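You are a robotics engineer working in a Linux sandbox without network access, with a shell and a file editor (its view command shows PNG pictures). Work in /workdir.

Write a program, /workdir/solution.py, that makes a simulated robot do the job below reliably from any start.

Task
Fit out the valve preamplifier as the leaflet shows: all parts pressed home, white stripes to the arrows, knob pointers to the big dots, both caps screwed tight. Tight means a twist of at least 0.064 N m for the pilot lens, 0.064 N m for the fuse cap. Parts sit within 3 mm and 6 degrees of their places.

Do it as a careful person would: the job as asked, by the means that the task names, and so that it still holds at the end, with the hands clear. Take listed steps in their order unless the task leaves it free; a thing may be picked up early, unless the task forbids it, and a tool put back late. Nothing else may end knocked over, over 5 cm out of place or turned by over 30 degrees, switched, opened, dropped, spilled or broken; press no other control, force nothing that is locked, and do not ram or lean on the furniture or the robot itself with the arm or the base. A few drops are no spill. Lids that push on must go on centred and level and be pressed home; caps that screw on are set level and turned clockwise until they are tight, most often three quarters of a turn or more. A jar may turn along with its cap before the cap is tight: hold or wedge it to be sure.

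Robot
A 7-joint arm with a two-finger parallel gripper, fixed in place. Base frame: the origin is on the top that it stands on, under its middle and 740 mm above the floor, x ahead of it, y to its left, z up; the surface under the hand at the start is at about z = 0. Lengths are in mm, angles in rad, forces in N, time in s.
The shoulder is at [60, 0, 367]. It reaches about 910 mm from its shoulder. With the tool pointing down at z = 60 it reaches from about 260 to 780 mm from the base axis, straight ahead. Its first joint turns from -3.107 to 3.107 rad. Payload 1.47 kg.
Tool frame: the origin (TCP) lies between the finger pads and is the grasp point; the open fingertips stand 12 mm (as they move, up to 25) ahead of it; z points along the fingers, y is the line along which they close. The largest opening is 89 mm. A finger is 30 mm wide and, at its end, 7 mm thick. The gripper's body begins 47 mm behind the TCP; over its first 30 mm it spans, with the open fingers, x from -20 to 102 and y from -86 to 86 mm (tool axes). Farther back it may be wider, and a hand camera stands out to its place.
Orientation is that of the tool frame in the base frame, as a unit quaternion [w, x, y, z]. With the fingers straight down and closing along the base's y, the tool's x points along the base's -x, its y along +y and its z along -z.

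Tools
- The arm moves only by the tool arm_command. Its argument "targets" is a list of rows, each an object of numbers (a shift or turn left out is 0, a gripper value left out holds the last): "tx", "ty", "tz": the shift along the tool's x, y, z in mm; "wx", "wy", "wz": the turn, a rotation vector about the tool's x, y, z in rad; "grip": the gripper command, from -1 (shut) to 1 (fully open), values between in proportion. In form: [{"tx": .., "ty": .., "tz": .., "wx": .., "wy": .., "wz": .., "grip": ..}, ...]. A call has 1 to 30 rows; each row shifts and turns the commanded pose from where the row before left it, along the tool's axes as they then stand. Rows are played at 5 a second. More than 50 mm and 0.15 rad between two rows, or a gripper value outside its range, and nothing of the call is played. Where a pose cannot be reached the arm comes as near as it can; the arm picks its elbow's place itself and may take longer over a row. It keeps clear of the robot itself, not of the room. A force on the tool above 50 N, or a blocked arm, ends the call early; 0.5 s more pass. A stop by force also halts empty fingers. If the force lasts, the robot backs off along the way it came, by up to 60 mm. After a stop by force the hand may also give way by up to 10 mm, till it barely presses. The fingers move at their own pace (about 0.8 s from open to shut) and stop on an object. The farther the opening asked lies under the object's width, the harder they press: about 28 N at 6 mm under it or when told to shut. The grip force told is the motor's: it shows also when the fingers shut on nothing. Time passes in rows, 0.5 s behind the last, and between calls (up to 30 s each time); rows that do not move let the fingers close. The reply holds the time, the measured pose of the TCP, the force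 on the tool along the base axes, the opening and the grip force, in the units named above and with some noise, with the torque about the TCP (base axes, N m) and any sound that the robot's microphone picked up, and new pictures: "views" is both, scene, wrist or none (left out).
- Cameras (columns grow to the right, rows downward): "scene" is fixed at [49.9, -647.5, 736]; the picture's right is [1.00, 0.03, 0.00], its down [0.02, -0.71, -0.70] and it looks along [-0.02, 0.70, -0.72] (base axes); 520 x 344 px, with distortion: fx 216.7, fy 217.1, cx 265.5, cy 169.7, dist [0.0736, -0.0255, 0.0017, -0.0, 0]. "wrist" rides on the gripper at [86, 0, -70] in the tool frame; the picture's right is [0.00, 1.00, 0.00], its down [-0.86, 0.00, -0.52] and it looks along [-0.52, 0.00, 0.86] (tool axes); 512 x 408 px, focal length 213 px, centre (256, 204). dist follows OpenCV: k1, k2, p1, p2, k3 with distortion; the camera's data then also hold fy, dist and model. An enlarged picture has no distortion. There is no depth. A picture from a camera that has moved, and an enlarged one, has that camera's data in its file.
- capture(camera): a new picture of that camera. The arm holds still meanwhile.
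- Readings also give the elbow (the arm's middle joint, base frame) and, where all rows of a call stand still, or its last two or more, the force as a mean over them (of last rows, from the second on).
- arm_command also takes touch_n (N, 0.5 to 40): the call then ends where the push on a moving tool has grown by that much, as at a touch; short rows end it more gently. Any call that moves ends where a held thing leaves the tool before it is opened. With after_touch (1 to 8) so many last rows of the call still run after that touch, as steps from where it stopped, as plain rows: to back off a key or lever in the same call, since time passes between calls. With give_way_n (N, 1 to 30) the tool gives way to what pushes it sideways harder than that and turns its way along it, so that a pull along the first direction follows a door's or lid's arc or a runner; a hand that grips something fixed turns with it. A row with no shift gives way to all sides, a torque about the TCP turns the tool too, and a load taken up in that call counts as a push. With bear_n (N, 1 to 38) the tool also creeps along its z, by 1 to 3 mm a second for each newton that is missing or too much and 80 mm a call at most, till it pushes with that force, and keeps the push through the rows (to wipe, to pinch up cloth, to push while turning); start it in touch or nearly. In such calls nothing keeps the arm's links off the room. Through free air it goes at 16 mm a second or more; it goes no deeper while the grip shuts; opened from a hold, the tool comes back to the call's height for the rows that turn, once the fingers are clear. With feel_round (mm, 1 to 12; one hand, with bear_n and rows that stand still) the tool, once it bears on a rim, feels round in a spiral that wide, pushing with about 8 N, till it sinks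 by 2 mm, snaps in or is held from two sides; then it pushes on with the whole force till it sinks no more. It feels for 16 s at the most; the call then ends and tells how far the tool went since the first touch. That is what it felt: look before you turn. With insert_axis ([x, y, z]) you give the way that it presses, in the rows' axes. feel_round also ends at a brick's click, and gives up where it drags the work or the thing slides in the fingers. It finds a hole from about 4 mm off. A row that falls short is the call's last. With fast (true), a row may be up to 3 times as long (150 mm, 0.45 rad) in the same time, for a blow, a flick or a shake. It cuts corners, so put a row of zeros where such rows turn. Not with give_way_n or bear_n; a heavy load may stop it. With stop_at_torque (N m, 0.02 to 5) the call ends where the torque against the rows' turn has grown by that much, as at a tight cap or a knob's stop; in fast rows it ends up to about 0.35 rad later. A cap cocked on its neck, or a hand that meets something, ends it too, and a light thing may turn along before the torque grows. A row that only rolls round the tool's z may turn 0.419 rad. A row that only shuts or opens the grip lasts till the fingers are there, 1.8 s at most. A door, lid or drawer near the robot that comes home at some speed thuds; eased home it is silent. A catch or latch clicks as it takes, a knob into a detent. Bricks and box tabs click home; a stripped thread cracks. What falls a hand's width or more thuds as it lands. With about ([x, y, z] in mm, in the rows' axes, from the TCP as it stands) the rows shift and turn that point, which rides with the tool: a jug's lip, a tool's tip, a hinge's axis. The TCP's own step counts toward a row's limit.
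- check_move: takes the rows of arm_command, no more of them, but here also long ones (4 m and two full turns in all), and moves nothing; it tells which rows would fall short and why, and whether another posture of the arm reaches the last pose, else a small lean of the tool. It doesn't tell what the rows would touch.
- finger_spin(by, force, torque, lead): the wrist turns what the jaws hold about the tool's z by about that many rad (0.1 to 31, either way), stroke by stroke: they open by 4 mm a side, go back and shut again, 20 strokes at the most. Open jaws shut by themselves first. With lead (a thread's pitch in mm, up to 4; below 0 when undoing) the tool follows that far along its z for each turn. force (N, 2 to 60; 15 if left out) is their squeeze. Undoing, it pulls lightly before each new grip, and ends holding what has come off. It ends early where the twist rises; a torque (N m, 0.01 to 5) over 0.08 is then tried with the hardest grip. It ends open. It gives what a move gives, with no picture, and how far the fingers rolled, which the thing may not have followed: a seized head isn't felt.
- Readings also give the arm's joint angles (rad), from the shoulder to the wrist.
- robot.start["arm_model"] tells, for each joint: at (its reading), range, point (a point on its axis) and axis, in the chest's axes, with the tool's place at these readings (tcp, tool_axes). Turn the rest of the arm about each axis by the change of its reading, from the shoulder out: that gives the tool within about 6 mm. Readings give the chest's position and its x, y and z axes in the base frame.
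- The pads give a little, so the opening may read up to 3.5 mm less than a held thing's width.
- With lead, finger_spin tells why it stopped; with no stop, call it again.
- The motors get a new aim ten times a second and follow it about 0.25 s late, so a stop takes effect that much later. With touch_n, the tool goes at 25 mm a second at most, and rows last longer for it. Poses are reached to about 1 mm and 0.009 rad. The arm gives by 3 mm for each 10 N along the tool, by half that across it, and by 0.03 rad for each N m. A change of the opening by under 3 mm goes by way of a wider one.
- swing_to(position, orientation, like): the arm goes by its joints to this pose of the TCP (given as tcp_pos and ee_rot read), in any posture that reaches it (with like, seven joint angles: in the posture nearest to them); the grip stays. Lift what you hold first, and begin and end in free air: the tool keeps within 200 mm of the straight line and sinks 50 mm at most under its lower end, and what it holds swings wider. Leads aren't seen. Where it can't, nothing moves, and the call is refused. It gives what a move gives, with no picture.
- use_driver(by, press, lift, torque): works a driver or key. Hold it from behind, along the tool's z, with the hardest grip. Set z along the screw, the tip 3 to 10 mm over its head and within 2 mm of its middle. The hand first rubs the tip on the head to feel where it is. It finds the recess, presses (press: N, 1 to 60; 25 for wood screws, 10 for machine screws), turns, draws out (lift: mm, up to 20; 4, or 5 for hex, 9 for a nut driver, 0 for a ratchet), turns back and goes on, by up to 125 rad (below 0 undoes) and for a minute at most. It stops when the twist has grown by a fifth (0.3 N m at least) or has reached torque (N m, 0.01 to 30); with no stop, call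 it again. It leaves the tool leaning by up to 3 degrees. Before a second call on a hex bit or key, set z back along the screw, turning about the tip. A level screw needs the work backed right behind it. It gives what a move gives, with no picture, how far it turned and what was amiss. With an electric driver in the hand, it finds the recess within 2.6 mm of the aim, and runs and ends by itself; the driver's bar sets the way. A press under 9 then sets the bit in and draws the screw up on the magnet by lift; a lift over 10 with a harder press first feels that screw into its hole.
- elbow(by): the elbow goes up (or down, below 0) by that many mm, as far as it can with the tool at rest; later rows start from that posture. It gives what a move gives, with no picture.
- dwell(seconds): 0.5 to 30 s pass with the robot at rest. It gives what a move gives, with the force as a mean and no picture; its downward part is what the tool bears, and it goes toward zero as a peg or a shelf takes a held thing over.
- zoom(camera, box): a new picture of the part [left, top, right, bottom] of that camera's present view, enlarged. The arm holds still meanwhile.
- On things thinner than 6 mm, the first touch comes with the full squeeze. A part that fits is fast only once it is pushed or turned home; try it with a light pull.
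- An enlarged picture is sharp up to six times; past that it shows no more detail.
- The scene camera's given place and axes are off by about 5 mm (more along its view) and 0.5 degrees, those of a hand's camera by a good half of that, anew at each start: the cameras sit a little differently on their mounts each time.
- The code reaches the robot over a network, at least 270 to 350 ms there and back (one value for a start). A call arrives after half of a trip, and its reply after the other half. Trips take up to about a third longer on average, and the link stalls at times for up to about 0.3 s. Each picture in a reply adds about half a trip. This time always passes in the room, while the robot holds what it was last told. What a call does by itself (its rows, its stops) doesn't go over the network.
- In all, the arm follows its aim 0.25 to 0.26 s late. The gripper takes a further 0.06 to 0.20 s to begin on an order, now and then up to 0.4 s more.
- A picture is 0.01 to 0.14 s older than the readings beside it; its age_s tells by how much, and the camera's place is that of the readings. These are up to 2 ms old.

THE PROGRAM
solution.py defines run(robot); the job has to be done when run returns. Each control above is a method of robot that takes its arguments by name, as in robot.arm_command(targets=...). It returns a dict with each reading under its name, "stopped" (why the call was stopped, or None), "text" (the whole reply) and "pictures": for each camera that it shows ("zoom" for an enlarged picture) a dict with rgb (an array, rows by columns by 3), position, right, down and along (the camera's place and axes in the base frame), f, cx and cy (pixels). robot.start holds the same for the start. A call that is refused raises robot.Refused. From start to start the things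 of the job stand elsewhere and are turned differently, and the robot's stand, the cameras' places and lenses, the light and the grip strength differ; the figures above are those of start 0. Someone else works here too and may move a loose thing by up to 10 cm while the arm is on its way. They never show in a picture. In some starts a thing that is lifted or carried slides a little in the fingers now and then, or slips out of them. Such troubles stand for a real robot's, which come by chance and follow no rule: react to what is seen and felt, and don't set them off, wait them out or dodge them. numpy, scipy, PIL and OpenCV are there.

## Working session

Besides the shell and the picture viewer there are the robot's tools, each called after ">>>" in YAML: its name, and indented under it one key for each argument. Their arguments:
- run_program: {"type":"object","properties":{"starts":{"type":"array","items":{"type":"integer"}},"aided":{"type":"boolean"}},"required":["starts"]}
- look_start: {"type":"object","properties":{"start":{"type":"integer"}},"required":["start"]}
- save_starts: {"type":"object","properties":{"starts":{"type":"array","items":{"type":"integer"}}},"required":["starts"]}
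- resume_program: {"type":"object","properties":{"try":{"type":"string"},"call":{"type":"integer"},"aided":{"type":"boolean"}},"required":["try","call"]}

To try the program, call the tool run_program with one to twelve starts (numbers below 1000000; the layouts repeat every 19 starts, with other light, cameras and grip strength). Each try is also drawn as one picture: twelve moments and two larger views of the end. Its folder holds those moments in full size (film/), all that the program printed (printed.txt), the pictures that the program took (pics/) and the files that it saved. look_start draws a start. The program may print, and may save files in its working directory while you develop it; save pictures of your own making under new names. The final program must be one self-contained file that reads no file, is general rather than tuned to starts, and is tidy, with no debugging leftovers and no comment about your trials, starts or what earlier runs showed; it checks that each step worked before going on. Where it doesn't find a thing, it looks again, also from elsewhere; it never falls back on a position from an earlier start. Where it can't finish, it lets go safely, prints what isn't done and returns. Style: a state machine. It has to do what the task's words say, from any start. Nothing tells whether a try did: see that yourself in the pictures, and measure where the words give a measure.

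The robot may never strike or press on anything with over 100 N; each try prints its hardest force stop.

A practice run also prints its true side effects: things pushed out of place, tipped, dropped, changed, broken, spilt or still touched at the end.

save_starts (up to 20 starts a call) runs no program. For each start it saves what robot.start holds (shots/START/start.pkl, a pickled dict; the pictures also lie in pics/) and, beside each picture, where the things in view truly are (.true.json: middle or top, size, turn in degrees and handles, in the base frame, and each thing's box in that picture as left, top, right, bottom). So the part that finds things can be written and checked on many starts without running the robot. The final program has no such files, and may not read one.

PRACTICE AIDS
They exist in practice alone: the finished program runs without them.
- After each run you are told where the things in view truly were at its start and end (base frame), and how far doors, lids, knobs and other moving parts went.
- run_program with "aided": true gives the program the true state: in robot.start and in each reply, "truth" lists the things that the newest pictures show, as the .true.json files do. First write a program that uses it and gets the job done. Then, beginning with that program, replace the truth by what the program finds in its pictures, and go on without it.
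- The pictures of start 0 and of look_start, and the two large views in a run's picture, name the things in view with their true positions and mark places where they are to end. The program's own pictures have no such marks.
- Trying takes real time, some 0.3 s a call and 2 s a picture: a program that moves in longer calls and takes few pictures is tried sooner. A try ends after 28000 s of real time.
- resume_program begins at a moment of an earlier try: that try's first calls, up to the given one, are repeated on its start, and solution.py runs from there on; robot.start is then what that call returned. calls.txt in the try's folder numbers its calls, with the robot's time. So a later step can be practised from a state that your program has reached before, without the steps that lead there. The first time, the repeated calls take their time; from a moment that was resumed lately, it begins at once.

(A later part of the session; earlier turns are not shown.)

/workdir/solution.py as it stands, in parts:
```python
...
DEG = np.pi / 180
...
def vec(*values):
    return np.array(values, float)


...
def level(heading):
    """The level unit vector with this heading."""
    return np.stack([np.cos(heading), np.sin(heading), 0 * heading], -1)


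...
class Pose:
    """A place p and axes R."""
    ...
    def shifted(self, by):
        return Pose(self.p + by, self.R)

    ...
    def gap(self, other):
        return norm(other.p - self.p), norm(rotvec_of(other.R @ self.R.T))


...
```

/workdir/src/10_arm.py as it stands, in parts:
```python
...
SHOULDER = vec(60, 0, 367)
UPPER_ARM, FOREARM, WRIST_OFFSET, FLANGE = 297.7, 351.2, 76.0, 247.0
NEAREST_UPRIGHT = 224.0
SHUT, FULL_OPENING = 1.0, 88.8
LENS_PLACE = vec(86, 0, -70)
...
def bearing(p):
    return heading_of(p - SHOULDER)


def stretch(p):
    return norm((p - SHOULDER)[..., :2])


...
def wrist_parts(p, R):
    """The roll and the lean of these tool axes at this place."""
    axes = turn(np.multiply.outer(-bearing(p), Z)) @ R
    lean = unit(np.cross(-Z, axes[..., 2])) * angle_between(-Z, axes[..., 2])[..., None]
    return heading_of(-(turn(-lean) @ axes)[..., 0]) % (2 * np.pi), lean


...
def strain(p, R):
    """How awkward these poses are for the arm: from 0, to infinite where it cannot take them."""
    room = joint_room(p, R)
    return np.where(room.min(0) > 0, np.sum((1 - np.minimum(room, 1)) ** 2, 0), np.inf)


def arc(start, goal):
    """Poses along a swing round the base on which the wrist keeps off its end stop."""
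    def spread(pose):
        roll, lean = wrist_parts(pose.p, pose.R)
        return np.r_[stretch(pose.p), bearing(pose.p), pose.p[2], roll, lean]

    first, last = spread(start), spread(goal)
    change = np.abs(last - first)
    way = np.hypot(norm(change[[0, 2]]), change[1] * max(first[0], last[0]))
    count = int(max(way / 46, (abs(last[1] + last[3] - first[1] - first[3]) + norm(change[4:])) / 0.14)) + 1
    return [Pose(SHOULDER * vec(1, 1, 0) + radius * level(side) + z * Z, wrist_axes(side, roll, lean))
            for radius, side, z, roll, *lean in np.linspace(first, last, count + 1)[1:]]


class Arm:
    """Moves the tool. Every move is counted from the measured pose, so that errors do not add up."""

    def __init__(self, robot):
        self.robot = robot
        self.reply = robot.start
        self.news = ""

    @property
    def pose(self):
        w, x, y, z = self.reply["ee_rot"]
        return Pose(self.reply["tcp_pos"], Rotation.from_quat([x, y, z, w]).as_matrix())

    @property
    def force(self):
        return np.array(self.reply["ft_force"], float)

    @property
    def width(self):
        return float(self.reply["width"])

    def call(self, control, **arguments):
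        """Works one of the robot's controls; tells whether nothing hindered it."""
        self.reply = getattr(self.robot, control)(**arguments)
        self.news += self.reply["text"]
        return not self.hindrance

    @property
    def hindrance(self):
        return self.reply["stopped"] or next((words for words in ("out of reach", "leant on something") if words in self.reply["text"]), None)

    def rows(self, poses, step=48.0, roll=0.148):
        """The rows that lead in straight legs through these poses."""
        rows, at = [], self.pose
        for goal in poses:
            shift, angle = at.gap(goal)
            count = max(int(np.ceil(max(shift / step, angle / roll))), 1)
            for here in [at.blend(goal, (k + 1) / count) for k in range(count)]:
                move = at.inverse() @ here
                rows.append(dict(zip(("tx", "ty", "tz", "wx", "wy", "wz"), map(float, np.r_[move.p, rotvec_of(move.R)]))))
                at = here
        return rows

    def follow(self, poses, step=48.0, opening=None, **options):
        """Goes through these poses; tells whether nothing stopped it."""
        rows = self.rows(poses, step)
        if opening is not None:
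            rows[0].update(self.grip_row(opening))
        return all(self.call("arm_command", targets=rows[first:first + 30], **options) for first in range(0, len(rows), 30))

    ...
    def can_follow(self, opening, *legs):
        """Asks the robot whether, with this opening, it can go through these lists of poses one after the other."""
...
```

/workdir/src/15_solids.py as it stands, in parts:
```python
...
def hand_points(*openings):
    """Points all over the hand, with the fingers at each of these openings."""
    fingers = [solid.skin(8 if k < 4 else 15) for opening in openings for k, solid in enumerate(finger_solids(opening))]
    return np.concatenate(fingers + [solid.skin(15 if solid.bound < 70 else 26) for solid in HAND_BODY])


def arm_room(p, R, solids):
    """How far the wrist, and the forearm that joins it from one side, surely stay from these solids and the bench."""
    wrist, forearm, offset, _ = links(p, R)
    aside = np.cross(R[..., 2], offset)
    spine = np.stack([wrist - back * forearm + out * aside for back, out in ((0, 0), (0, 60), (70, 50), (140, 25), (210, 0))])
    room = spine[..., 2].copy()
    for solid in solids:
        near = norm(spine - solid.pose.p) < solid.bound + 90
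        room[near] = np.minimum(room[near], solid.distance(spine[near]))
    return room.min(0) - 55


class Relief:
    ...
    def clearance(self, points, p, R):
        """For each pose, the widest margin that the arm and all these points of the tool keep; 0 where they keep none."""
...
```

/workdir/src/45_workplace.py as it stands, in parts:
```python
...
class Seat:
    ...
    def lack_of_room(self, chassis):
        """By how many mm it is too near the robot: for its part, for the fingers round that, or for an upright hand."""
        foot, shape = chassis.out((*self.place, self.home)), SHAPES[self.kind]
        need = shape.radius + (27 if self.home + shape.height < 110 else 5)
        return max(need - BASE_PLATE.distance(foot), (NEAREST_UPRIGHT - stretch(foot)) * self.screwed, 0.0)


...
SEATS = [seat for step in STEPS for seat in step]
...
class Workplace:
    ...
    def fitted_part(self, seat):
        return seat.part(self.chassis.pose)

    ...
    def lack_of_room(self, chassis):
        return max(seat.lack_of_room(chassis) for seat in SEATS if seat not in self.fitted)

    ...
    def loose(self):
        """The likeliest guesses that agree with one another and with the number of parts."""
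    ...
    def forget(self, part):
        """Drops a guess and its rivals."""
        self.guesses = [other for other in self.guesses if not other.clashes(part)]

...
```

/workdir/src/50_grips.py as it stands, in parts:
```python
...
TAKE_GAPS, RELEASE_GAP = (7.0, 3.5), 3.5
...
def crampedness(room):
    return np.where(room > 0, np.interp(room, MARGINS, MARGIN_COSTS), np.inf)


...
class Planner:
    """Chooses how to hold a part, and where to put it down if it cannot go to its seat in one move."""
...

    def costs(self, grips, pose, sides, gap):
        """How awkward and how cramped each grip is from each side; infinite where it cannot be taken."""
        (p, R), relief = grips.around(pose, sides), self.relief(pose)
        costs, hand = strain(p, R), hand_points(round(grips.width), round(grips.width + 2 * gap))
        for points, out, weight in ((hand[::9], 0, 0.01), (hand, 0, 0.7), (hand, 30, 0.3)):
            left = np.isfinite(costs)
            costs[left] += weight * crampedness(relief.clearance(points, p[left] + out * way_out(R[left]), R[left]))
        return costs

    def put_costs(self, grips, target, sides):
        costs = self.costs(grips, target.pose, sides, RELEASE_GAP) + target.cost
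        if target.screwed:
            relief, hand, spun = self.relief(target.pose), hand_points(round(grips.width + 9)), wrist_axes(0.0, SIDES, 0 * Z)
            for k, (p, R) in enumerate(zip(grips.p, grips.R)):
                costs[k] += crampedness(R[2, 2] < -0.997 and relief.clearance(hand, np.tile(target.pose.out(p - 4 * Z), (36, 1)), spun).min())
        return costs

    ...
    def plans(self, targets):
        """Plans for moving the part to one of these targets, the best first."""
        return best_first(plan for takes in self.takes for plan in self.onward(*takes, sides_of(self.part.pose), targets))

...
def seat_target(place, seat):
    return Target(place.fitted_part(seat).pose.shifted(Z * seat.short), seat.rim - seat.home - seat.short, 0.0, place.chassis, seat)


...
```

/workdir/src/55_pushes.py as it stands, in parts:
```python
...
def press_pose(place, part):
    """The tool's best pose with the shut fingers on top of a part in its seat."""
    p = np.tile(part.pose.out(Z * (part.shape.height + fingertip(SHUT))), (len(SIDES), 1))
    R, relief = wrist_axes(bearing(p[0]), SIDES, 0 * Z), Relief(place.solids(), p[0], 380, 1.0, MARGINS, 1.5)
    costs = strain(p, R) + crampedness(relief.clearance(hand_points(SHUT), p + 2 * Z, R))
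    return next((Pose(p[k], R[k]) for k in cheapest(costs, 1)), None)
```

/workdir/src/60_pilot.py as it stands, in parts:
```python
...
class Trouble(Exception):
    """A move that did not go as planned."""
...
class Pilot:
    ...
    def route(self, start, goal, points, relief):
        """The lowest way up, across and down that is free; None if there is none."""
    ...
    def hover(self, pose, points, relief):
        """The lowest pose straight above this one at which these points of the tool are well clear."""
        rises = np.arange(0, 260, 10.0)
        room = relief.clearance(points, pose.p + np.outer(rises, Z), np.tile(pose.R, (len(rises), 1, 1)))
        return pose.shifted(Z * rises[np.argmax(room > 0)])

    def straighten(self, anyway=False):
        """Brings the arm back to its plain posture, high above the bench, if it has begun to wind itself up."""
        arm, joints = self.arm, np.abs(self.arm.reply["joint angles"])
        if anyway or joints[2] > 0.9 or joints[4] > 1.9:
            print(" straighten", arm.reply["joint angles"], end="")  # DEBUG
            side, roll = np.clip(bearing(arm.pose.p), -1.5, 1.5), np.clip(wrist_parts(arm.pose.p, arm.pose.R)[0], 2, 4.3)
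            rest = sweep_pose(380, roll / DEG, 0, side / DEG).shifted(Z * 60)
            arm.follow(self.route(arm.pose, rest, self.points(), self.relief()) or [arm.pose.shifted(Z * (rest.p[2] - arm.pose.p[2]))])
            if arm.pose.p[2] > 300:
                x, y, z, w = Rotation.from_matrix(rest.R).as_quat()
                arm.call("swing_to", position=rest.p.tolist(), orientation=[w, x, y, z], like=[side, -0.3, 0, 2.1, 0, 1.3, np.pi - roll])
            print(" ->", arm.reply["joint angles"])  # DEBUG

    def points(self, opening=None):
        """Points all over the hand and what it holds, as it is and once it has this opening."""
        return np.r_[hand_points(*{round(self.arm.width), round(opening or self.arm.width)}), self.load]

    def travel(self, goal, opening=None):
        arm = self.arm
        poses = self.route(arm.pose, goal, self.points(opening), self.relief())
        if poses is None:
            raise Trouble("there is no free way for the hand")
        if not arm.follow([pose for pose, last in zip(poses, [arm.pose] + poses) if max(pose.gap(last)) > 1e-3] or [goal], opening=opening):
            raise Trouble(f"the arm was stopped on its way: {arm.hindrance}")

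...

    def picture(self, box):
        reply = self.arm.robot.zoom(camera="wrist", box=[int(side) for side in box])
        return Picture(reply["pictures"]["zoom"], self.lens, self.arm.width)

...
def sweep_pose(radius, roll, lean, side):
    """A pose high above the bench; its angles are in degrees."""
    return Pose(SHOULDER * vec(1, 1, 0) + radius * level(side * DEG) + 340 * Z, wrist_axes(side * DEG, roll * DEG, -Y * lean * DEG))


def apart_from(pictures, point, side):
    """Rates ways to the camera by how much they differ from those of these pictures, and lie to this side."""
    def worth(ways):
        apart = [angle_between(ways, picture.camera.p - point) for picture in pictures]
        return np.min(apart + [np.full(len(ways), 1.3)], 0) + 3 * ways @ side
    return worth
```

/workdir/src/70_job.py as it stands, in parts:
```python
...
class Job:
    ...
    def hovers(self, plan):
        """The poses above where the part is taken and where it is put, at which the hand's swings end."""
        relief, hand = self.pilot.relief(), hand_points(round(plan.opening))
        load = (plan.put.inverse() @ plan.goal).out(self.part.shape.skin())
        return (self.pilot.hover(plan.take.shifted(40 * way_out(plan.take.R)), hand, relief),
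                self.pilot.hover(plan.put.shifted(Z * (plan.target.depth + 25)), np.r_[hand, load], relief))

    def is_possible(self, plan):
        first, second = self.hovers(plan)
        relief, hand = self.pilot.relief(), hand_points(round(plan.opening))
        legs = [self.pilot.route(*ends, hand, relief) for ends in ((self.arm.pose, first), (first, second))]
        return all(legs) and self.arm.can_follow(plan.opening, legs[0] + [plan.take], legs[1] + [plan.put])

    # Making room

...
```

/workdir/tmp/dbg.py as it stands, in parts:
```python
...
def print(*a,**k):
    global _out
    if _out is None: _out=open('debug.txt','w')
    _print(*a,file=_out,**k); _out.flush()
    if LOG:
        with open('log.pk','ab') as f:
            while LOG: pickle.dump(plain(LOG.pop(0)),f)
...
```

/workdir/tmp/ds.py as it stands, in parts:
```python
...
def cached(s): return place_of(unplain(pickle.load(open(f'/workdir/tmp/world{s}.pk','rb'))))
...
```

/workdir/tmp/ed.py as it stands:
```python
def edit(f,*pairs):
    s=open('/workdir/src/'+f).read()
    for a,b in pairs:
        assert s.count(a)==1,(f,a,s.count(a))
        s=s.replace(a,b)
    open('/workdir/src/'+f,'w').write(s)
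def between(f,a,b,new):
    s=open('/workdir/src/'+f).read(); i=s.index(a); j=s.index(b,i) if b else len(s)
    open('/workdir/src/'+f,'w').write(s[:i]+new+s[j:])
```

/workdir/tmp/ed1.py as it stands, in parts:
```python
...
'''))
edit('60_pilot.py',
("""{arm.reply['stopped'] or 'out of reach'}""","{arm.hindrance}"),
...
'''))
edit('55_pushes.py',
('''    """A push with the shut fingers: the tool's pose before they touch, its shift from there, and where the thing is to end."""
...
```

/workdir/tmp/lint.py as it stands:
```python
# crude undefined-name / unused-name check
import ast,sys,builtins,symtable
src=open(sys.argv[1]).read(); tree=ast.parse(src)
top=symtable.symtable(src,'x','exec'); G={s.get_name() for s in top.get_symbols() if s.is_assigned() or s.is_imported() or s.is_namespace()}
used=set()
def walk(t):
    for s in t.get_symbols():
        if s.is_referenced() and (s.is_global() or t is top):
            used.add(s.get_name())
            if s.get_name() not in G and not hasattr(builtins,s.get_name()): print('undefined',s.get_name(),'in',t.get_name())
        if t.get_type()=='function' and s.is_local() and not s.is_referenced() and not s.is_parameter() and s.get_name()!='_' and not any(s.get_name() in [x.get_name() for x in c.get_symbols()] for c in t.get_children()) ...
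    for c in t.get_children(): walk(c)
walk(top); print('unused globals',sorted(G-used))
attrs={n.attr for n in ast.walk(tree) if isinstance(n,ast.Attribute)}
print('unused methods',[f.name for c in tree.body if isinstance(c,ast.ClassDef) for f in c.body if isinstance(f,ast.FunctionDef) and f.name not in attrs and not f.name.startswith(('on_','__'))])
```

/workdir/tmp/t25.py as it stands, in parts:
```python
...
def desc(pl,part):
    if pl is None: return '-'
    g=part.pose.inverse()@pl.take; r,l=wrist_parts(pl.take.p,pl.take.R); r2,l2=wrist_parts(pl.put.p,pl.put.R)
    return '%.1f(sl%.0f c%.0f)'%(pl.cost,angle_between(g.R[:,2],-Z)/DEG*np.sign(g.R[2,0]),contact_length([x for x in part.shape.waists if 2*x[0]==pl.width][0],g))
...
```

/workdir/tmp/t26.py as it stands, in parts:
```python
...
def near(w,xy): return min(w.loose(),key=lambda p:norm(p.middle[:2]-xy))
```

```bash
cd /workdir/tmp; python3 - <<'EOF'
from ed import *
edit('10_arm.py',("NEAREST_UPRIGHT = 224.0\n","NEAREST_UPRIGHT, NEAREST_FLIPPED = 224.0, 152.0\n"),
('''def arc(start, goal):''','''def needs_flip(p, R):
    """Whether the tool is upright and so near the robot that the wrist has to stand on its far side."""
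    return (stretch(p) < NEAREST_UPRIGHT) & (R[..., 2, 2] < -0.99)


def strain_with_flip(p, R):
    flips = (stretch(p) > NEAREST_FLIPPED - 3) & (np.abs(wrist_parts(p, R)[0] - 5) < 0.35)
    return np.where(needs_flip(p, R), np.where(flips, 0.8, np.inf), strain(p, R))


def arc(start, goal):'''))
edit('15_solids.py',("    return room.min(0) - 55\n","    return np.where(needs_flip(p, R), np.inf, room.min(0) - 55)\n"))
edit('45_workplace.py',("(NEAREST_UPRIGHT - stretch(foot))","(NEAREST_FLIPPED - stretch(foot))"))
edit('50_grips.py',("def costs(self, grips, pose, sides, gap):","def costs(self, grips, pose, sides, gap, strain_of=strain):"),
("costs, hand = strain(p, R), hand_points","costs, hand = strain_of(p, R), hand_points"),
("self.costs(grips, target.pose, sides, RELEASE_GAP) + target.cost","self.costs(grips, target.pose, sides, RELEASE_GAP, strain_with_flip) + target.cost"))
edit('55_pushes.py',("    costs = strain(p, R) + crampedness(relief.clearance(hand_points(SHUT), p + 2 * Z, R))","    costs = strain_with_flip(p, R) + crampedness(relief.clearance(hand_points(SHUT), p + 2 * Z, R))"))
between('60_pilot.py','    def straighten(self','    def points(self','''    @property
    def is_flipped(self):
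        return needs_flip(self.arm.pose.p, self.arm.pose.R) and abs(self.arm.reply["joint angles"][4]) > 1.9

    def swing(self, pose, flip=False):
        """Brings the arm, at this pose in free air, into its plain posture or into that with the wrist flipped."""
        side, roll = bearing(pose.p), wrist_parts(pose.p, pose.R)[0]
        x, y, z, w = Rotation.from_matrix(pose.R).as_quat()
        like = [side, 0, 0, 2.2, -2.8, -1.0, 2 * np.pi - roll] if flip else [side, -0.3, 0, 2.1, 0, 1.3, np.pi - roll]
        self.arm.call("swing_to", position=pose.p.tolist(), orientation=[w, x, y, z], like=like)

    def straighten(self, anyway=False):
        """Brings the arm back to its plain posture, high above the bench, if it is flipped or has begun to wind itself up."""
        arm = self.arm
        if self.is_flipped and arm.follow([arm.pose.shifted(Z * 80), flipping_pose(arm.pose)]):
            self.swing(arm.pose)
        joints = np.abs(arm.reply["joint angles"])
        if anyway or joints[2] > 0.9 or joints[4] > 1.9:
            print(" straighten", arm.reply["joint angles"], end="")  # DEBUG
            side, roll = np.clip(bearing(arm.pose.p), -1.5, 1.5), np.clip(wrist_parts(arm.pose.p, arm.pose.R)[0], 2, 4.3)
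            rest = sweep_pose(380, roll / DEG, 0, side / DEG).shifted(Z * 60)
            arm.follow(self.route(arm.pose, rest, self.points(), self.relief()) or [arm.pose.shifted(Z * (rest.p[2] - arm.pose.p[2]))])
            if arm.pose.p[2] > 300:
                self.swing(rest)
            print(" ->", arm.reply["joint angles"])  # DEBUG

''')
between('60_pilot.py','    def travel(self','    def picture(self, box)','''    def go_through(self, poses, opening):
        arm = self.arm
        if not arm.follow([pose for pose, last in zip(poses, [arm.pose] + poses) if max(pose.gap(last)) > 1e-3] or poses, opening=opening):
            raise Trouble(f"the arm was stopped on its way: {arm.hindrance}")

    def travel(self, goal, opening=None):
        if self.is_flipped:
            self.straighten()
        poses = self.route(self.arm.pose, goal, self.points(opening), self.relief())
        if poses is None:
            raise Trouble("there is no free way for the hand")
        self.go_through(poses, opening)

    def go_above(self, pose, opening=None):
        """Goes to where the hand hovers over this pose, with the wrist flipped if it has to be."""
        goal = self.hover(pose, self.points(opening), self.relief())
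        if not needs_flip(goal.p, goal.R):
            return self.travel(goal, opening)
        if not self.is_flipped:
            self.travel(flipping_pose(goal), opening)
            self.swing(flipping_pose(goal), flip=True)
            print(" flipped", self.arm.reply["joint angles"])  # DEBUG
        return self.go_through([goal.shifted(Z * 80), goal], opening)

    def rise(self):
        """Takes the hand straight up till it is well clear."""
        self.arm.follow([self.hover(self.arm.pose, self.points(), self.relief())], 20.0)

''')
edit('60_pilot.py',('''def apart_from(''','''def flipping_pose(near):
    """Where the wrist is flipped on the way to a pose near the robot, and back on the way from it."""
    return Pose(SHOULDER * vec(1, 1, 0) + 300 * level(bearing(near.p)) + 330 * Z, near.R)


def apart_from('''))
edit('70_job.py',('''        first, second = self.hovers(plan)
        relief, hand = self.pilot.relief(), hand_points(round(plan.opening))
        legs = [self.pilot.route(*ends, hand, relief) for ends in ((self.arm.pose, first), (first, second))]
        return all(legs) and self.arm.can_follow(plan.opening, legs[0] + [plan.take], legs[1] + [plan.put])
''','''        first, second = self.hovers(plan)
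        second, last = (flipping_pose(second),) * 2 if needs_flip(second.p, second.R) else (second, plan.put)
        relief, hand = self.pilot.relief(), hand_points(round(plan.opening))
        legs = [self.pilot.route(*ends, hand, relief) for ends in ((self.arm.pose, first), (first, second))]
        return all(legs) and self.arm.can_follow(plan.opening, legs[0] + [plan.take], legs[1] + [last])
'''))
EOF
cd ..; sh tmp/mk.sh tmp/dbg.py; python3 tmp/lint.py solution.py | grep undefined; export OMP_NUM_THREADS=1 OPENBLAS_NUM_THREADS=1
cat > tmp/t55.py <<'EOF'
from t25 import *
for s in map(int,sys.argv[1:]):
    w=cached(s); w.chassis_home=w.chassis.pose; print(s,'lack',w.lack_of_room(w.chassis.pose))
    for seat in SEATS:
        part=[p for p in w.loose() if p.kind==seat.kind][0]
        if stretch(w.fitted_part(seat).pose.p)<260:
            d=(Planner(w,part).plans([seat_target(w,seat)])+[None])[0]
            w.fitted.append(seat); pp=press_pose(w,w.fitted_part(seat)); w.fitted.pop()
            print(s,seat.name,'r%.0f'%stretch(w.fitted_part(seat).pose.p),desc(d,part),d and needs_flip(d.put.p,d.put.R),'press',pp is not None)
        w.forget(part); w.fitted.append(seat)
EOF
(python3 tmp/t55.py 28 30 21 > tmp/o.txt &  python3 tmp/t55.py 31 29 32 > tmp/o2.txt; wait; cat tmp/o.txt tmp/o2.txt)
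```

```text
28 lack -0.0
28 output transformer r259 0.4(sl0 c27) False press True
28 level knob r240 0.4(sl0 c13) False press True
28 fuse r199 0.6(sl-15 c11) False press True
28 fuse cap r199 1.8(sl0 c12) True press True
30 lack -0.0
30 output transformer r260 2.2(sl0 c8) False press True
30 level knob r254 1.8(sl0 c7) False press True
30 fuse r208 1.9(sl-30 c7) False press True
30 fuse cap r208 - None press True
21 lack -0.0
21 fuse r254 0.6(sl-15 c11) False press True
21 fuse cap r254 - None press True
31 lack -0.0
31 right pre valve r254 0.1(sl-15 c24) False press True
31 right shield r254 0.8(sl0 c29) False press True
31 output transformer r229 0.4(sl-15 c29) False press True
31 treble knob r220 1.6(sl15 c11) False press True
31 level knob r184 0.7(sl-15 c10) False press True
31 fuse r158 1.3(sl-30 c9) False press True
31 fuse cap r158 1.7(sl0 c12) True press True
29 lack -0.0
29 gain knob r259 0.3(sl0 c13) False press True
29 bulb r249 0.8(sl-15 c4) False press True
29 pilot lens r249 - None press True
32 lack -0.0
32 fuse r253 1.5(sl-30 c9) False press True
32 fuse cap r253 - None press True
```

```bash
cd /workdir; ls; wc -l src/*
```

```text
pics
runs
shots
solution.py
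src
start0
tmp
   130 src/00_head.py
   176 src/10_arm.py
   135 src/15_solids.py
   201 src/20_vision.py
   211 src/25_fixtures.py
   143 src/30_parts.py
   180 src/35_finding.py
   164 src/45_workplace.py
   212 src/50_grips.py
    78 src/55_pushes.py
   173 src/60_pilot.py
   185 src/65_eye.py
   408 src/70_job.py
  2396 total
```

```bash
cd /workdir; cat src/00_head.py src/10_arm.py src/15_solids.py
```

```text
"""Fits out the valve preamplifier in the order of its leaflet.

Lengths are in mm, angles in rad, forces in N; places are in the base frame
unless a name says otherwise.
"""
import re
from collections import Counter
from copy import copy
from dataclasses import dataclass, replace
from enum import Enum, auto
from functools import cached_property, lru_cache
from itertools import islice, product

import cv2
import numpy as np
from scipy import ndimage
from scipy.spatial.transform import Rotation

cv2.setNumThreads(1)

# ------------------------------------------------------------------ geometry

X, Y, Z = np.eye(3)
DEG = np.pi / 180
SIDES = np.arange(36) * 10 * DEG


def vec(*values):
    return np.array(values, float)


def norm(v):
    return np.linalg.norm(v, axis=-1)


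def unit(v):
    return v / np.maximum(norm(v), 1e-9)[..., None]


def dot(a, b):
    return np.sum(a * b, -1)


def square_to(way, v):
    """What is left of v without its part along this unit vector."""
    return v - way * dot(v, way)[..., None]


def wrap(angle):
    return (angle + np.pi) % (2 * np.pi) - np.pi


def turn(rotvec):
    return Rotation.from_rotvec(np.reshape(rotvec, (-1, 3))).as_matrix().reshape(np.shape(rotvec) + (3,))


def rotvec_of(matrix):
    return Rotation.from_matrix(matrix).as_rotvec()


def heading_of(v):
    return np.arctan2(v[..., 1], v[..., 0])


def level(heading):
    """The level unit vector with this heading."""
    return np.stack([np.cos(heading), np.sin(heading), 0 * heading], -1)


def angle_between(a, b):
    return np.arccos(np.clip(dot(unit(a), unit(b)), -1, 1))


def axes_from(z, x):
    """Axes whose z is given and whose x is as near as can be to the one given."""
    z = unit(z)
    x = square_to(z, x)
    x = unit(x if norm(x) > 1e-6 else np.cross(z, Y if abs(z[1]) < 0.9 else X))
    return np.column_stack([x, np.cross(z, x), z])


class Pose:
    """A place p and axes R."""

    def __init__(self, p=(0, 0, 0), R=None):
        self.p = np.array(p, float)
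        self.R = np.eye(3) if R is None else np.array(R, float)

    def __matmul__(self, other):
        return Pose(self.p + self.R @ other.p, self.R @ other.R)

    def inverse(self):
        return Pose(-self.R.T @ self.p, self.R.T)

    def out(self, points):
        return np.asarray(points) @ self.R.T + self.p

    def into(self, points):
        return (np.asarray(points) - self.p) @ self.R

    def shifted(self, by):
        return Pose(self.p + by, self.R)

    def nudged(self, step):
        """Shifted by step[:3] and turned in place by the rotation vector step[3:]."""
        return Pose(self.p + step[:3], turn(step[3:]) @ self.R)

    def blend(self, other, share):
        return self.nudged(share * np.r_[other.p - self.p, rotvec_of(other.R @ self.R.T)])

    def gap(self, other):
        return norm(other.p - self.p), norm(rotvec_of(other.R @ self.R.T))


def upright(p, heading=0.0):
    return Pose(p, turn(Z * heading))


def alike(a, b):
    return norm(a.p - b.p) < 40 and np.sum(a.R * b.R) > 2.95


def unlike(choices, poses_of):
    """These choices without those whose poses are nearly those of an earlier one."""
    kept = []
    for choice in choices:
        poses = poses_of(choice)
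        if not any(all(map(alike, poses, earlier)) for earlier in kept):
            kept.append(poses)
            yield choice


# ----------------------------------------------------------------------- arm

SHOULDER = vec(60, 0, 367)
UPPER_ARM, FOREARM, WRIST_OFFSET, FLANGE = 297.7, 351.2, 76.0, 247.0
NEAREST_UPRIGHT, NEAREST_FLIPPED = 224.0, 152.0
SHUT, FULL_OPENING = 1.0, 88.8
LENS_PLACE = vec(86, 0, -70)
LENS_AXES = np.array([[0, 1, 0], [-0.8564, 0, -0.5164], [-0.5164, 0, 0.8564]]).T
STRAIGHT_DOWN = np.diag([-1.0, 1, -1])


def bearing(p):
    return heading_of(p - SHOULDER)


def stretch(p):
    return norm((p - SHOULDER)[..., :2])


def wrist_axes(side, roll, lean):
    """Tool axes from a bearing, and a roll and a lean counted from it. At roll 0 the camera looks outward."""
    return turn(np.multiply.outer(side, Z)) @ turn(lean) @ turn(np.multiply.outer(roll, Z)) @ STRAIGHT_DOWN


def wrist_parts(p, R):
    """The roll and the lean of these tool axes at this place."""
    axes = turn(np.multiply.outer(-bearing(p), Z)) @ R
    lean = unit(np.cross(-Z, axes[..., 2])) * angle_between(-Z, axes[..., 2])[..., None]
    return heading_of(-(turn(-lean) @ axes)[..., 0]) % (2 * np.pi), lean


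def links(p, R):
    """Roughly how the arm stands for these poses of the tool: where its wrist is, the way of its forearm,
    the way from the wrist to the tool's axis, and how far the wrist bends away from its dead point."""
    tool = R[..., 2]
    flange = p - FLANGE * tool - SHOULDER
    offset = outward = unit(square_to(tool, level(heading_of(flange))))
    for _ in range(3):
        wrist = flange - WRIST_OFFSET * offset
        span = norm(wrist) + 1e-6
        drop = np.arccos(np.clip((span ** 2 + FOREARM ** 2 - UPPER_ARM ** 2) / (2 * span * FOREARM), -1, 1))
        pitch = np.arcsin(wrist[..., 2] / span) - drop - 12.7 * DEG
        forearm = np.cos(pitch)[..., None] * level(heading_of(wrist)) + np.sin(pitch)[..., None] * Z
        bend = dot(forearm, outward)
        offset = unit(square_to(tool, forearm) + outward * np.maximum(0.5 - bend, 0)[..., None])
    return SHOULDER + wrist, forearm, offset, bend


def joint_room(p, R):
    """The room left to stretch the arm and to fold it, from its base, and to roll, lean and bend its wrist; 1 is ample."""
    tool, back = R[..., 2], -R[..., 0]
    wrist, _, offset, bend = links(p, R)
    roll, lean = wrist_parts(p, R)
    roll = roll + wrap(np.arctan2(dot(np.cross(back, offset), tool), dot(back, offset)) - roll)
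    span, folded = norm(wrist - SHOULDER), 135 + 500 * np.clip(0.1 - bend, 0, 0.32)
    return np.stack([(UPPER_ARM + FOREARM - 3 - span) / 50, (span - folded) / 50, (stretch(p - FLANGE * tool) - 170) / 50,
                     (np.pi - np.abs(roll - np.pi) - 0.35) / 0.6, (1.25 - norm(lean)) / 0.9, np.maximum(bend + 0.6, 0.3)])


def strain(p, R):
    """How awkward these poses are for the arm: from 0, to infinite where it cannot take them."""
    room = joint_room(p, R)
    return np.where(room.min(0) > 0, np.sum((1 - np.minimum(room, 1)) ** 2, 0), np.inf)


def needs_flip(p, R):
    """Whether the tool is upright and so near the robot that the wrist has to stand on its far side."""
    return (stretch(p) < NEAREST_UPRIGHT) & (R[..., 2, 2] < -0.99)


def strain_with_flip(p, R):
    flips = (stretch(p) > NEAREST_FLIPPED - 3) & (np.abs(wrist_parts(p, R)[0] - 5) < 0.35)
    return np.where(needs_flip(p, R), np.where(flips, 0.8, np.inf), strain(p, R))


def arc(start, goal):
    """Poses along a swing round the base on which the wrist keeps off its end stop."""
    def spread(pose):
        roll, lean = wrist_parts(pose.p, pose.R)
        return np.r_[stretch(pose.p), bearing(pose.p), pose.p[2], roll, lean]

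    first, last = spread(start), spread(goal)
    change = np.abs(last - first)
    way = np.hypot(norm(change[[0, 2]]), change[1] * max(first[0], last[0]))
    count = int(max(way / 46, (abs(last[1] + last[3] - first[1] - first[3]) + norm(change[4:])) / 0.14)) + 1
    return [Pose(SHOULDER * vec(1, 1, 0) + radius * level(side) + z * Z, wrist_axes(side, roll, lean))
            for radius, side, z, roll, *lean in np.linspace(first, last, count + 1)[1:]]


class Arm:
    """Moves the tool. Every move is counted from the measured pose, so that errors do not add up."""

    def __init__(self, robot):
        self.robot = robot
        self.reply = robot.start
        self.news = ""

    @property
    def pose(self):
        w, x, y, z = self.reply["ee_rot"]
        return Pose(self.reply["tcp_pos"], Rotation.from_quat([x, y, z, w]).as_matrix())

    @property
    def force(self):
        return np.array(self.reply["ft_force"], float)

    @property
    def width(self):
        return float(self.reply["width"])

    def call(self, control, **arguments):
        """Works one of the robot's controls; tells whether nothing hindered it."""
        self.reply = getattr(self.robot, control)(**arguments)
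        self.news += self.reply["text"]
        return not self.hindrance

    @property
    def hindrance(self):
        return self.reply["stopped"] or next((words for words in ("out of reach", "leant on something") if words in self.reply["text"]), None)

    def rows(self, poses, step=48.0, roll=0.148):
        """The rows that lead in straight legs through these poses."""
        rows, at = [], self.pose
        for goal in poses:
            shift, angle = at.gap(goal)
            count = max(int(np.ceil(max(shift / step, angle / roll))), 1)
            for here in [at.blend(goal, (k + 1) / count) for k in range(count)]:
                move = at.inverse() @ here
                rows.append(dict(zip(("tx", "ty", "tz", "wx", "wy", "wz"), map(float, np.r_[move.p, rotvec_of(move.R)]))))
                at = here
        return rows

    def follow(self, poses, step=48.0, opening=None, **options):
        """Goes through these poses; tells whether nothing stopped it."""
        rows = self.rows(poses, step)
        if opening is not None:
            rows[0].update(self.grip_row(opening))
        return all(self.call("arm_command", targets=rows[first:first + 30], **options) for first in range(0, len(rows), 30))

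    def shift(self, by, step=48.0, **options):
        return self.follow([self.pose.shifted(by)], step, **options)

    def close_in(self, goal, way, stations, step=8.0, **options):
        """Nears a pose from along this way, halting at these distances to put its course right."""
        return all(self.follow([goal.shifted(way * distance)], step, **options) for distance in stations)

    def trim(self, goal, **options):
        """Takes out what the joints' friction has left of a miss across the upright."""
        for _ in range(5):
            print("", (self.pose.p - goal.p)[:2].round(1), end="")  # DEBUG
            if norm((self.pose.p - goal.p)[:2]) > 0.4 and not self.follow([self.pose.blend(goal, 0.7)], **options):
                return False
        return True

    def ease_off(self):
        """Takes back the push that the arm's springiness holds."""
        if norm(self.force) > 3:
            self.shift(self.force * vec(0.15, 0.15, 0.25))

    @staticmethod
    def grip_row(opening):
        return {"grip": float(np.clip(2 * opening / FULL_OPENING - 1, -1, 1))}

    def grip(self, opening):
        self.call("arm_command", targets=[self.grip_row(opening)])

    def can_follow(self, opening, *legs):
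        """Asks the robot whether, with this opening, it can go through these lists of poses one after the other."""
        some = [leg[k] for leg in legs for k in np.unique(np.linspace(len(leg) - 1, 0, 28 // len(legs)).round().astype(int))]
        rows = [{**row, **self.grip_row(opening)} for row in self.rows(some, 4000.0, 3.2)]
        try:
            return "every row is in reach" in self.robot.check_move(targets=rows)["text"]
        except self.robot.Refused:
            return len(legs) > 1 and self.can_follow(opening, *legs[:-1])


# -------------------------------------------------------------------- solids

class Box:
    def __init__(self, low, high, pose=Pose()):
        self.half = np.abs(np.subtract(high, low)) / 2
        self.pose = pose @ Pose(np.add(low, high) / 2)
        self.bound = norm(self.half)

    def distance(self, points):
        over = np.abs(self.pose.into(points)) - self.half
        return norm(np.maximum(over, 0)) + np.minimum(over.max(-1), 0)

    def entry(self, eye, rays):
        """How many times its length each ray from the eye goes before it enters; infinite where it misses."""
        start, ways = local_rays(self.pose, eye, rays)
        return first_inside([((-half - at) / way, (half - at) / way) for half, at, way in zip(self.half, start, ways)])

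    def skin(self, spacing):
        """Points all over its faces."""
        lines = [np.linspace(-h, h, int(np.ceil(2 * h / spacing)) + 1) for h in self.half]
        grid = np.stack(np.meshgrid(*lines), -1).reshape(-1, 3)
        return self.pose.out(grid[np.any(np.abs(grid) > self.half - 1e-6, -1)])


class Cylinder:
    def __init__(self, radius, low, high, pose=Pose()):
        self.radius, self.half = radius, (high - low) / 2
        self.pose = pose @ Pose(Z * (low + high) / 2)
        self.bound = np.hypot(radius, self.half)

    def distance(self, points):
        local = self.pose.into(points)
        out, up = np.hypot(local[..., 0], local[..., 1]) - self.radius, np.abs(local[..., 2]) - self.half
        return np.hypot(np.maximum(out, 0), np.maximum(up, 0)) + np.minimum(np.maximum(out, up), 0)

    def entry(self, eye, rays):
        (x, y, z), (dx, dy, dz) = local_rays(self.pose, eye, rays)
        flat = dx * dx + dy * dy
        nearest = -(x * dx + y * dy) / flat
        half = np.sqrt(np.maximum(nearest ** 2 - (x * x + y * y - (self.radius - 0.3) ** 2) / flat, 0))
        return first_inside([(nearest - half, nearest + half), ((-self.half - z) / dz, (self.half - z) / dz)])

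    def skin(self, spacing):
        around = level(np.linspace(0, 2 * np.pi, int(2 * np.pi * self.radius / spacing) + 4, endpoint=False))
        heights = np.linspace(-self.half, self.half, int(2 * self.half / spacing) + 2)
        return self.pose.out((self.radius * around + heights[:, None, None] * Z).reshape(-1, 3))


def local_rays(pose, eye, rays):
    return np.moveaxis(pose.into(eye), -1, 0), np.moveaxis(rays @ pose.R, -1, 0) + 1e-9


def first_inside(spans):
    first = np.max([np.minimum(*span) for span in spans], 0)
    return np.where((first > 0) & (first < np.min([np.maximum(*span) for span in spans], 0)), first, np.inf)


def first_entry(eye, rays, solids):
    return np.min([solid.entry(eye, rays) for solid in solids] + [np.full(rays.shape[:-1], np.inf)], 0)


def hidden(points, eye, solids):
    return first_entry(eye, points - eye, solids) < 0.996


def fingertip(opening):
    """How far the fingertips stand ahead of the TCP."""
    return np.sqrt(55 ** 2 - (opening / 2 - 9) ** 2) - 29.9


def finger_solids(opening):
    tip, gap = fingertip(opening), opening / 2
    pieces = [(16, 0, 7, 0, 39), (8, 7, 14, 8, 45), (14, 0, 18, 39, 56), (12, 0, 32, 52, 70), (7, 15, 48, 61, 92)]
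    return [Box((-wide, side * (gap + inner), tip - back), (wide, side * (gap + outer), tip - front))
            for wide, inner, outer, front, back in pieces for side in (-1, 1)]


PALM = Box((-26, -50, -80), (26, 50, -44))
CAMERA_BODY = Box((-15, -15, -15), (15, 15, 15), Pose((90, 0, -78), LENS_AXES))
HAND_BODY = [PALM, CAMERA_BODY, Box((-36, -53, -150), (36, 53, -80)), Box((-59, -20, -120), (-33, 20, -75)),
             Box((34, -8, -126), (80, 8, -84)), Cylinder(58, -300, -150)]


@lru_cache(None)
def hand_points(*openings):
    """Points all over the hand, with the fingers at each of these openings."""
    fingers = [solid.skin(8 if k < 4 else 15) for opening in openings for k, solid in enumerate(finger_solids(opening))]
    return np.concatenate(fingers + [solid.skin(15 if solid.bound < 70 else 26) for solid in HAND_BODY])


def arm_room(p, R, solids):
    """How far the wrist, and the forearm that joins it from one side, surely stay from these solids and the bench."""
    wrist, forearm, offset, _ = links(p, R)
    aside = np.cross(R[..., 2], offset)
    spine = np.stack([wrist - back * forearm + out * aside for back, out in ((0, 0), (0, 60), (70, 50), (140, 25), (210, 0))])
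    room = spine[..., 2].copy()
    for solid in solids:
        near = norm(spine - solid.pose.p) < solid.bound + 90
        room[near] = np.minimum(room[near], solid.distance(spine[near]))
    return np.where(needs_flip(p, R), np.inf, room.min(0) - 55)


class Relief:
    """How high things stand on a square of the bench, with several margins round them and up to headroom above."""

    def __init__(self, solids, middle, half, cell, margins, headroom=np.inf):
        self.corner, self.cell, self.margins = np.float32([middle[0] - half, middle[1] - half]), cell, margins
        self.count, self.tall = int(2 * half / cell), [solid for solid in solids if solid.pose.p[2] + solid.bound > 75]
        heights = np.zeros((self.count, self.count), np.float32)
        for skin in sorted((solid.skin(999 if isinstance(solid, Box) else 8) for solid in solids), key=lambda skin: skin[:, 2].max()):
            corners = np.round(16 * ((skin[:, :2] - self.corner) / cell - 0.5)).astype(np.int32)
            cv2.fillConvexPoly(heights, cv2.convexHull(corners), float(skin[:, 2].max()), shift=4)
        discs = [cv2.getStructuringElement(cv2.MORPH_ELLIPSE, (2 * int(margin / cell) + 1,) * 2) for margin in margins]
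        self.layers = [(cv2.dilate(heights, disc) + min(margin, headroom)).ravel() for disc, margin in zip(discs, margins)]

    def cells(self, x, y):
        column, row = (np.clip((along - corner) / self.cell, 0, self.count - 1).astype(np.int32) for along, corner in zip((x, y), self.corner))
        return row * self.count + column

    def height(self, points):
        return self.layers[0][self.cells(points[..., 0], points[..., 1])]

    def clearance(self, points, p, R):
        """For each pose, the widest margin that the arm and all these points of the tool keep; 0 where they keep none."""
        found = np.zeros(len(p))
        for some in np.array_split(np.arange(len(p)), len(p) // 200 + 1):
            x, y, z = (np.float32(R[some]) @ np.float32(points.T) + np.float32(p[some, :, None])).transpose(1, 0, 2)
            cells = self.cells(x, y)
            for layer, margin in zip(self.layers, self.margins):
                found[some[np.all(z > layer[cells], 1)]] = margin
        free = found > 0
        found[free] = np.minimum(found[free], np.r_[0, self.margins][np.searchsorted(self.margins, arm_room(p[free], R[free], self.tall))])
        return found
```

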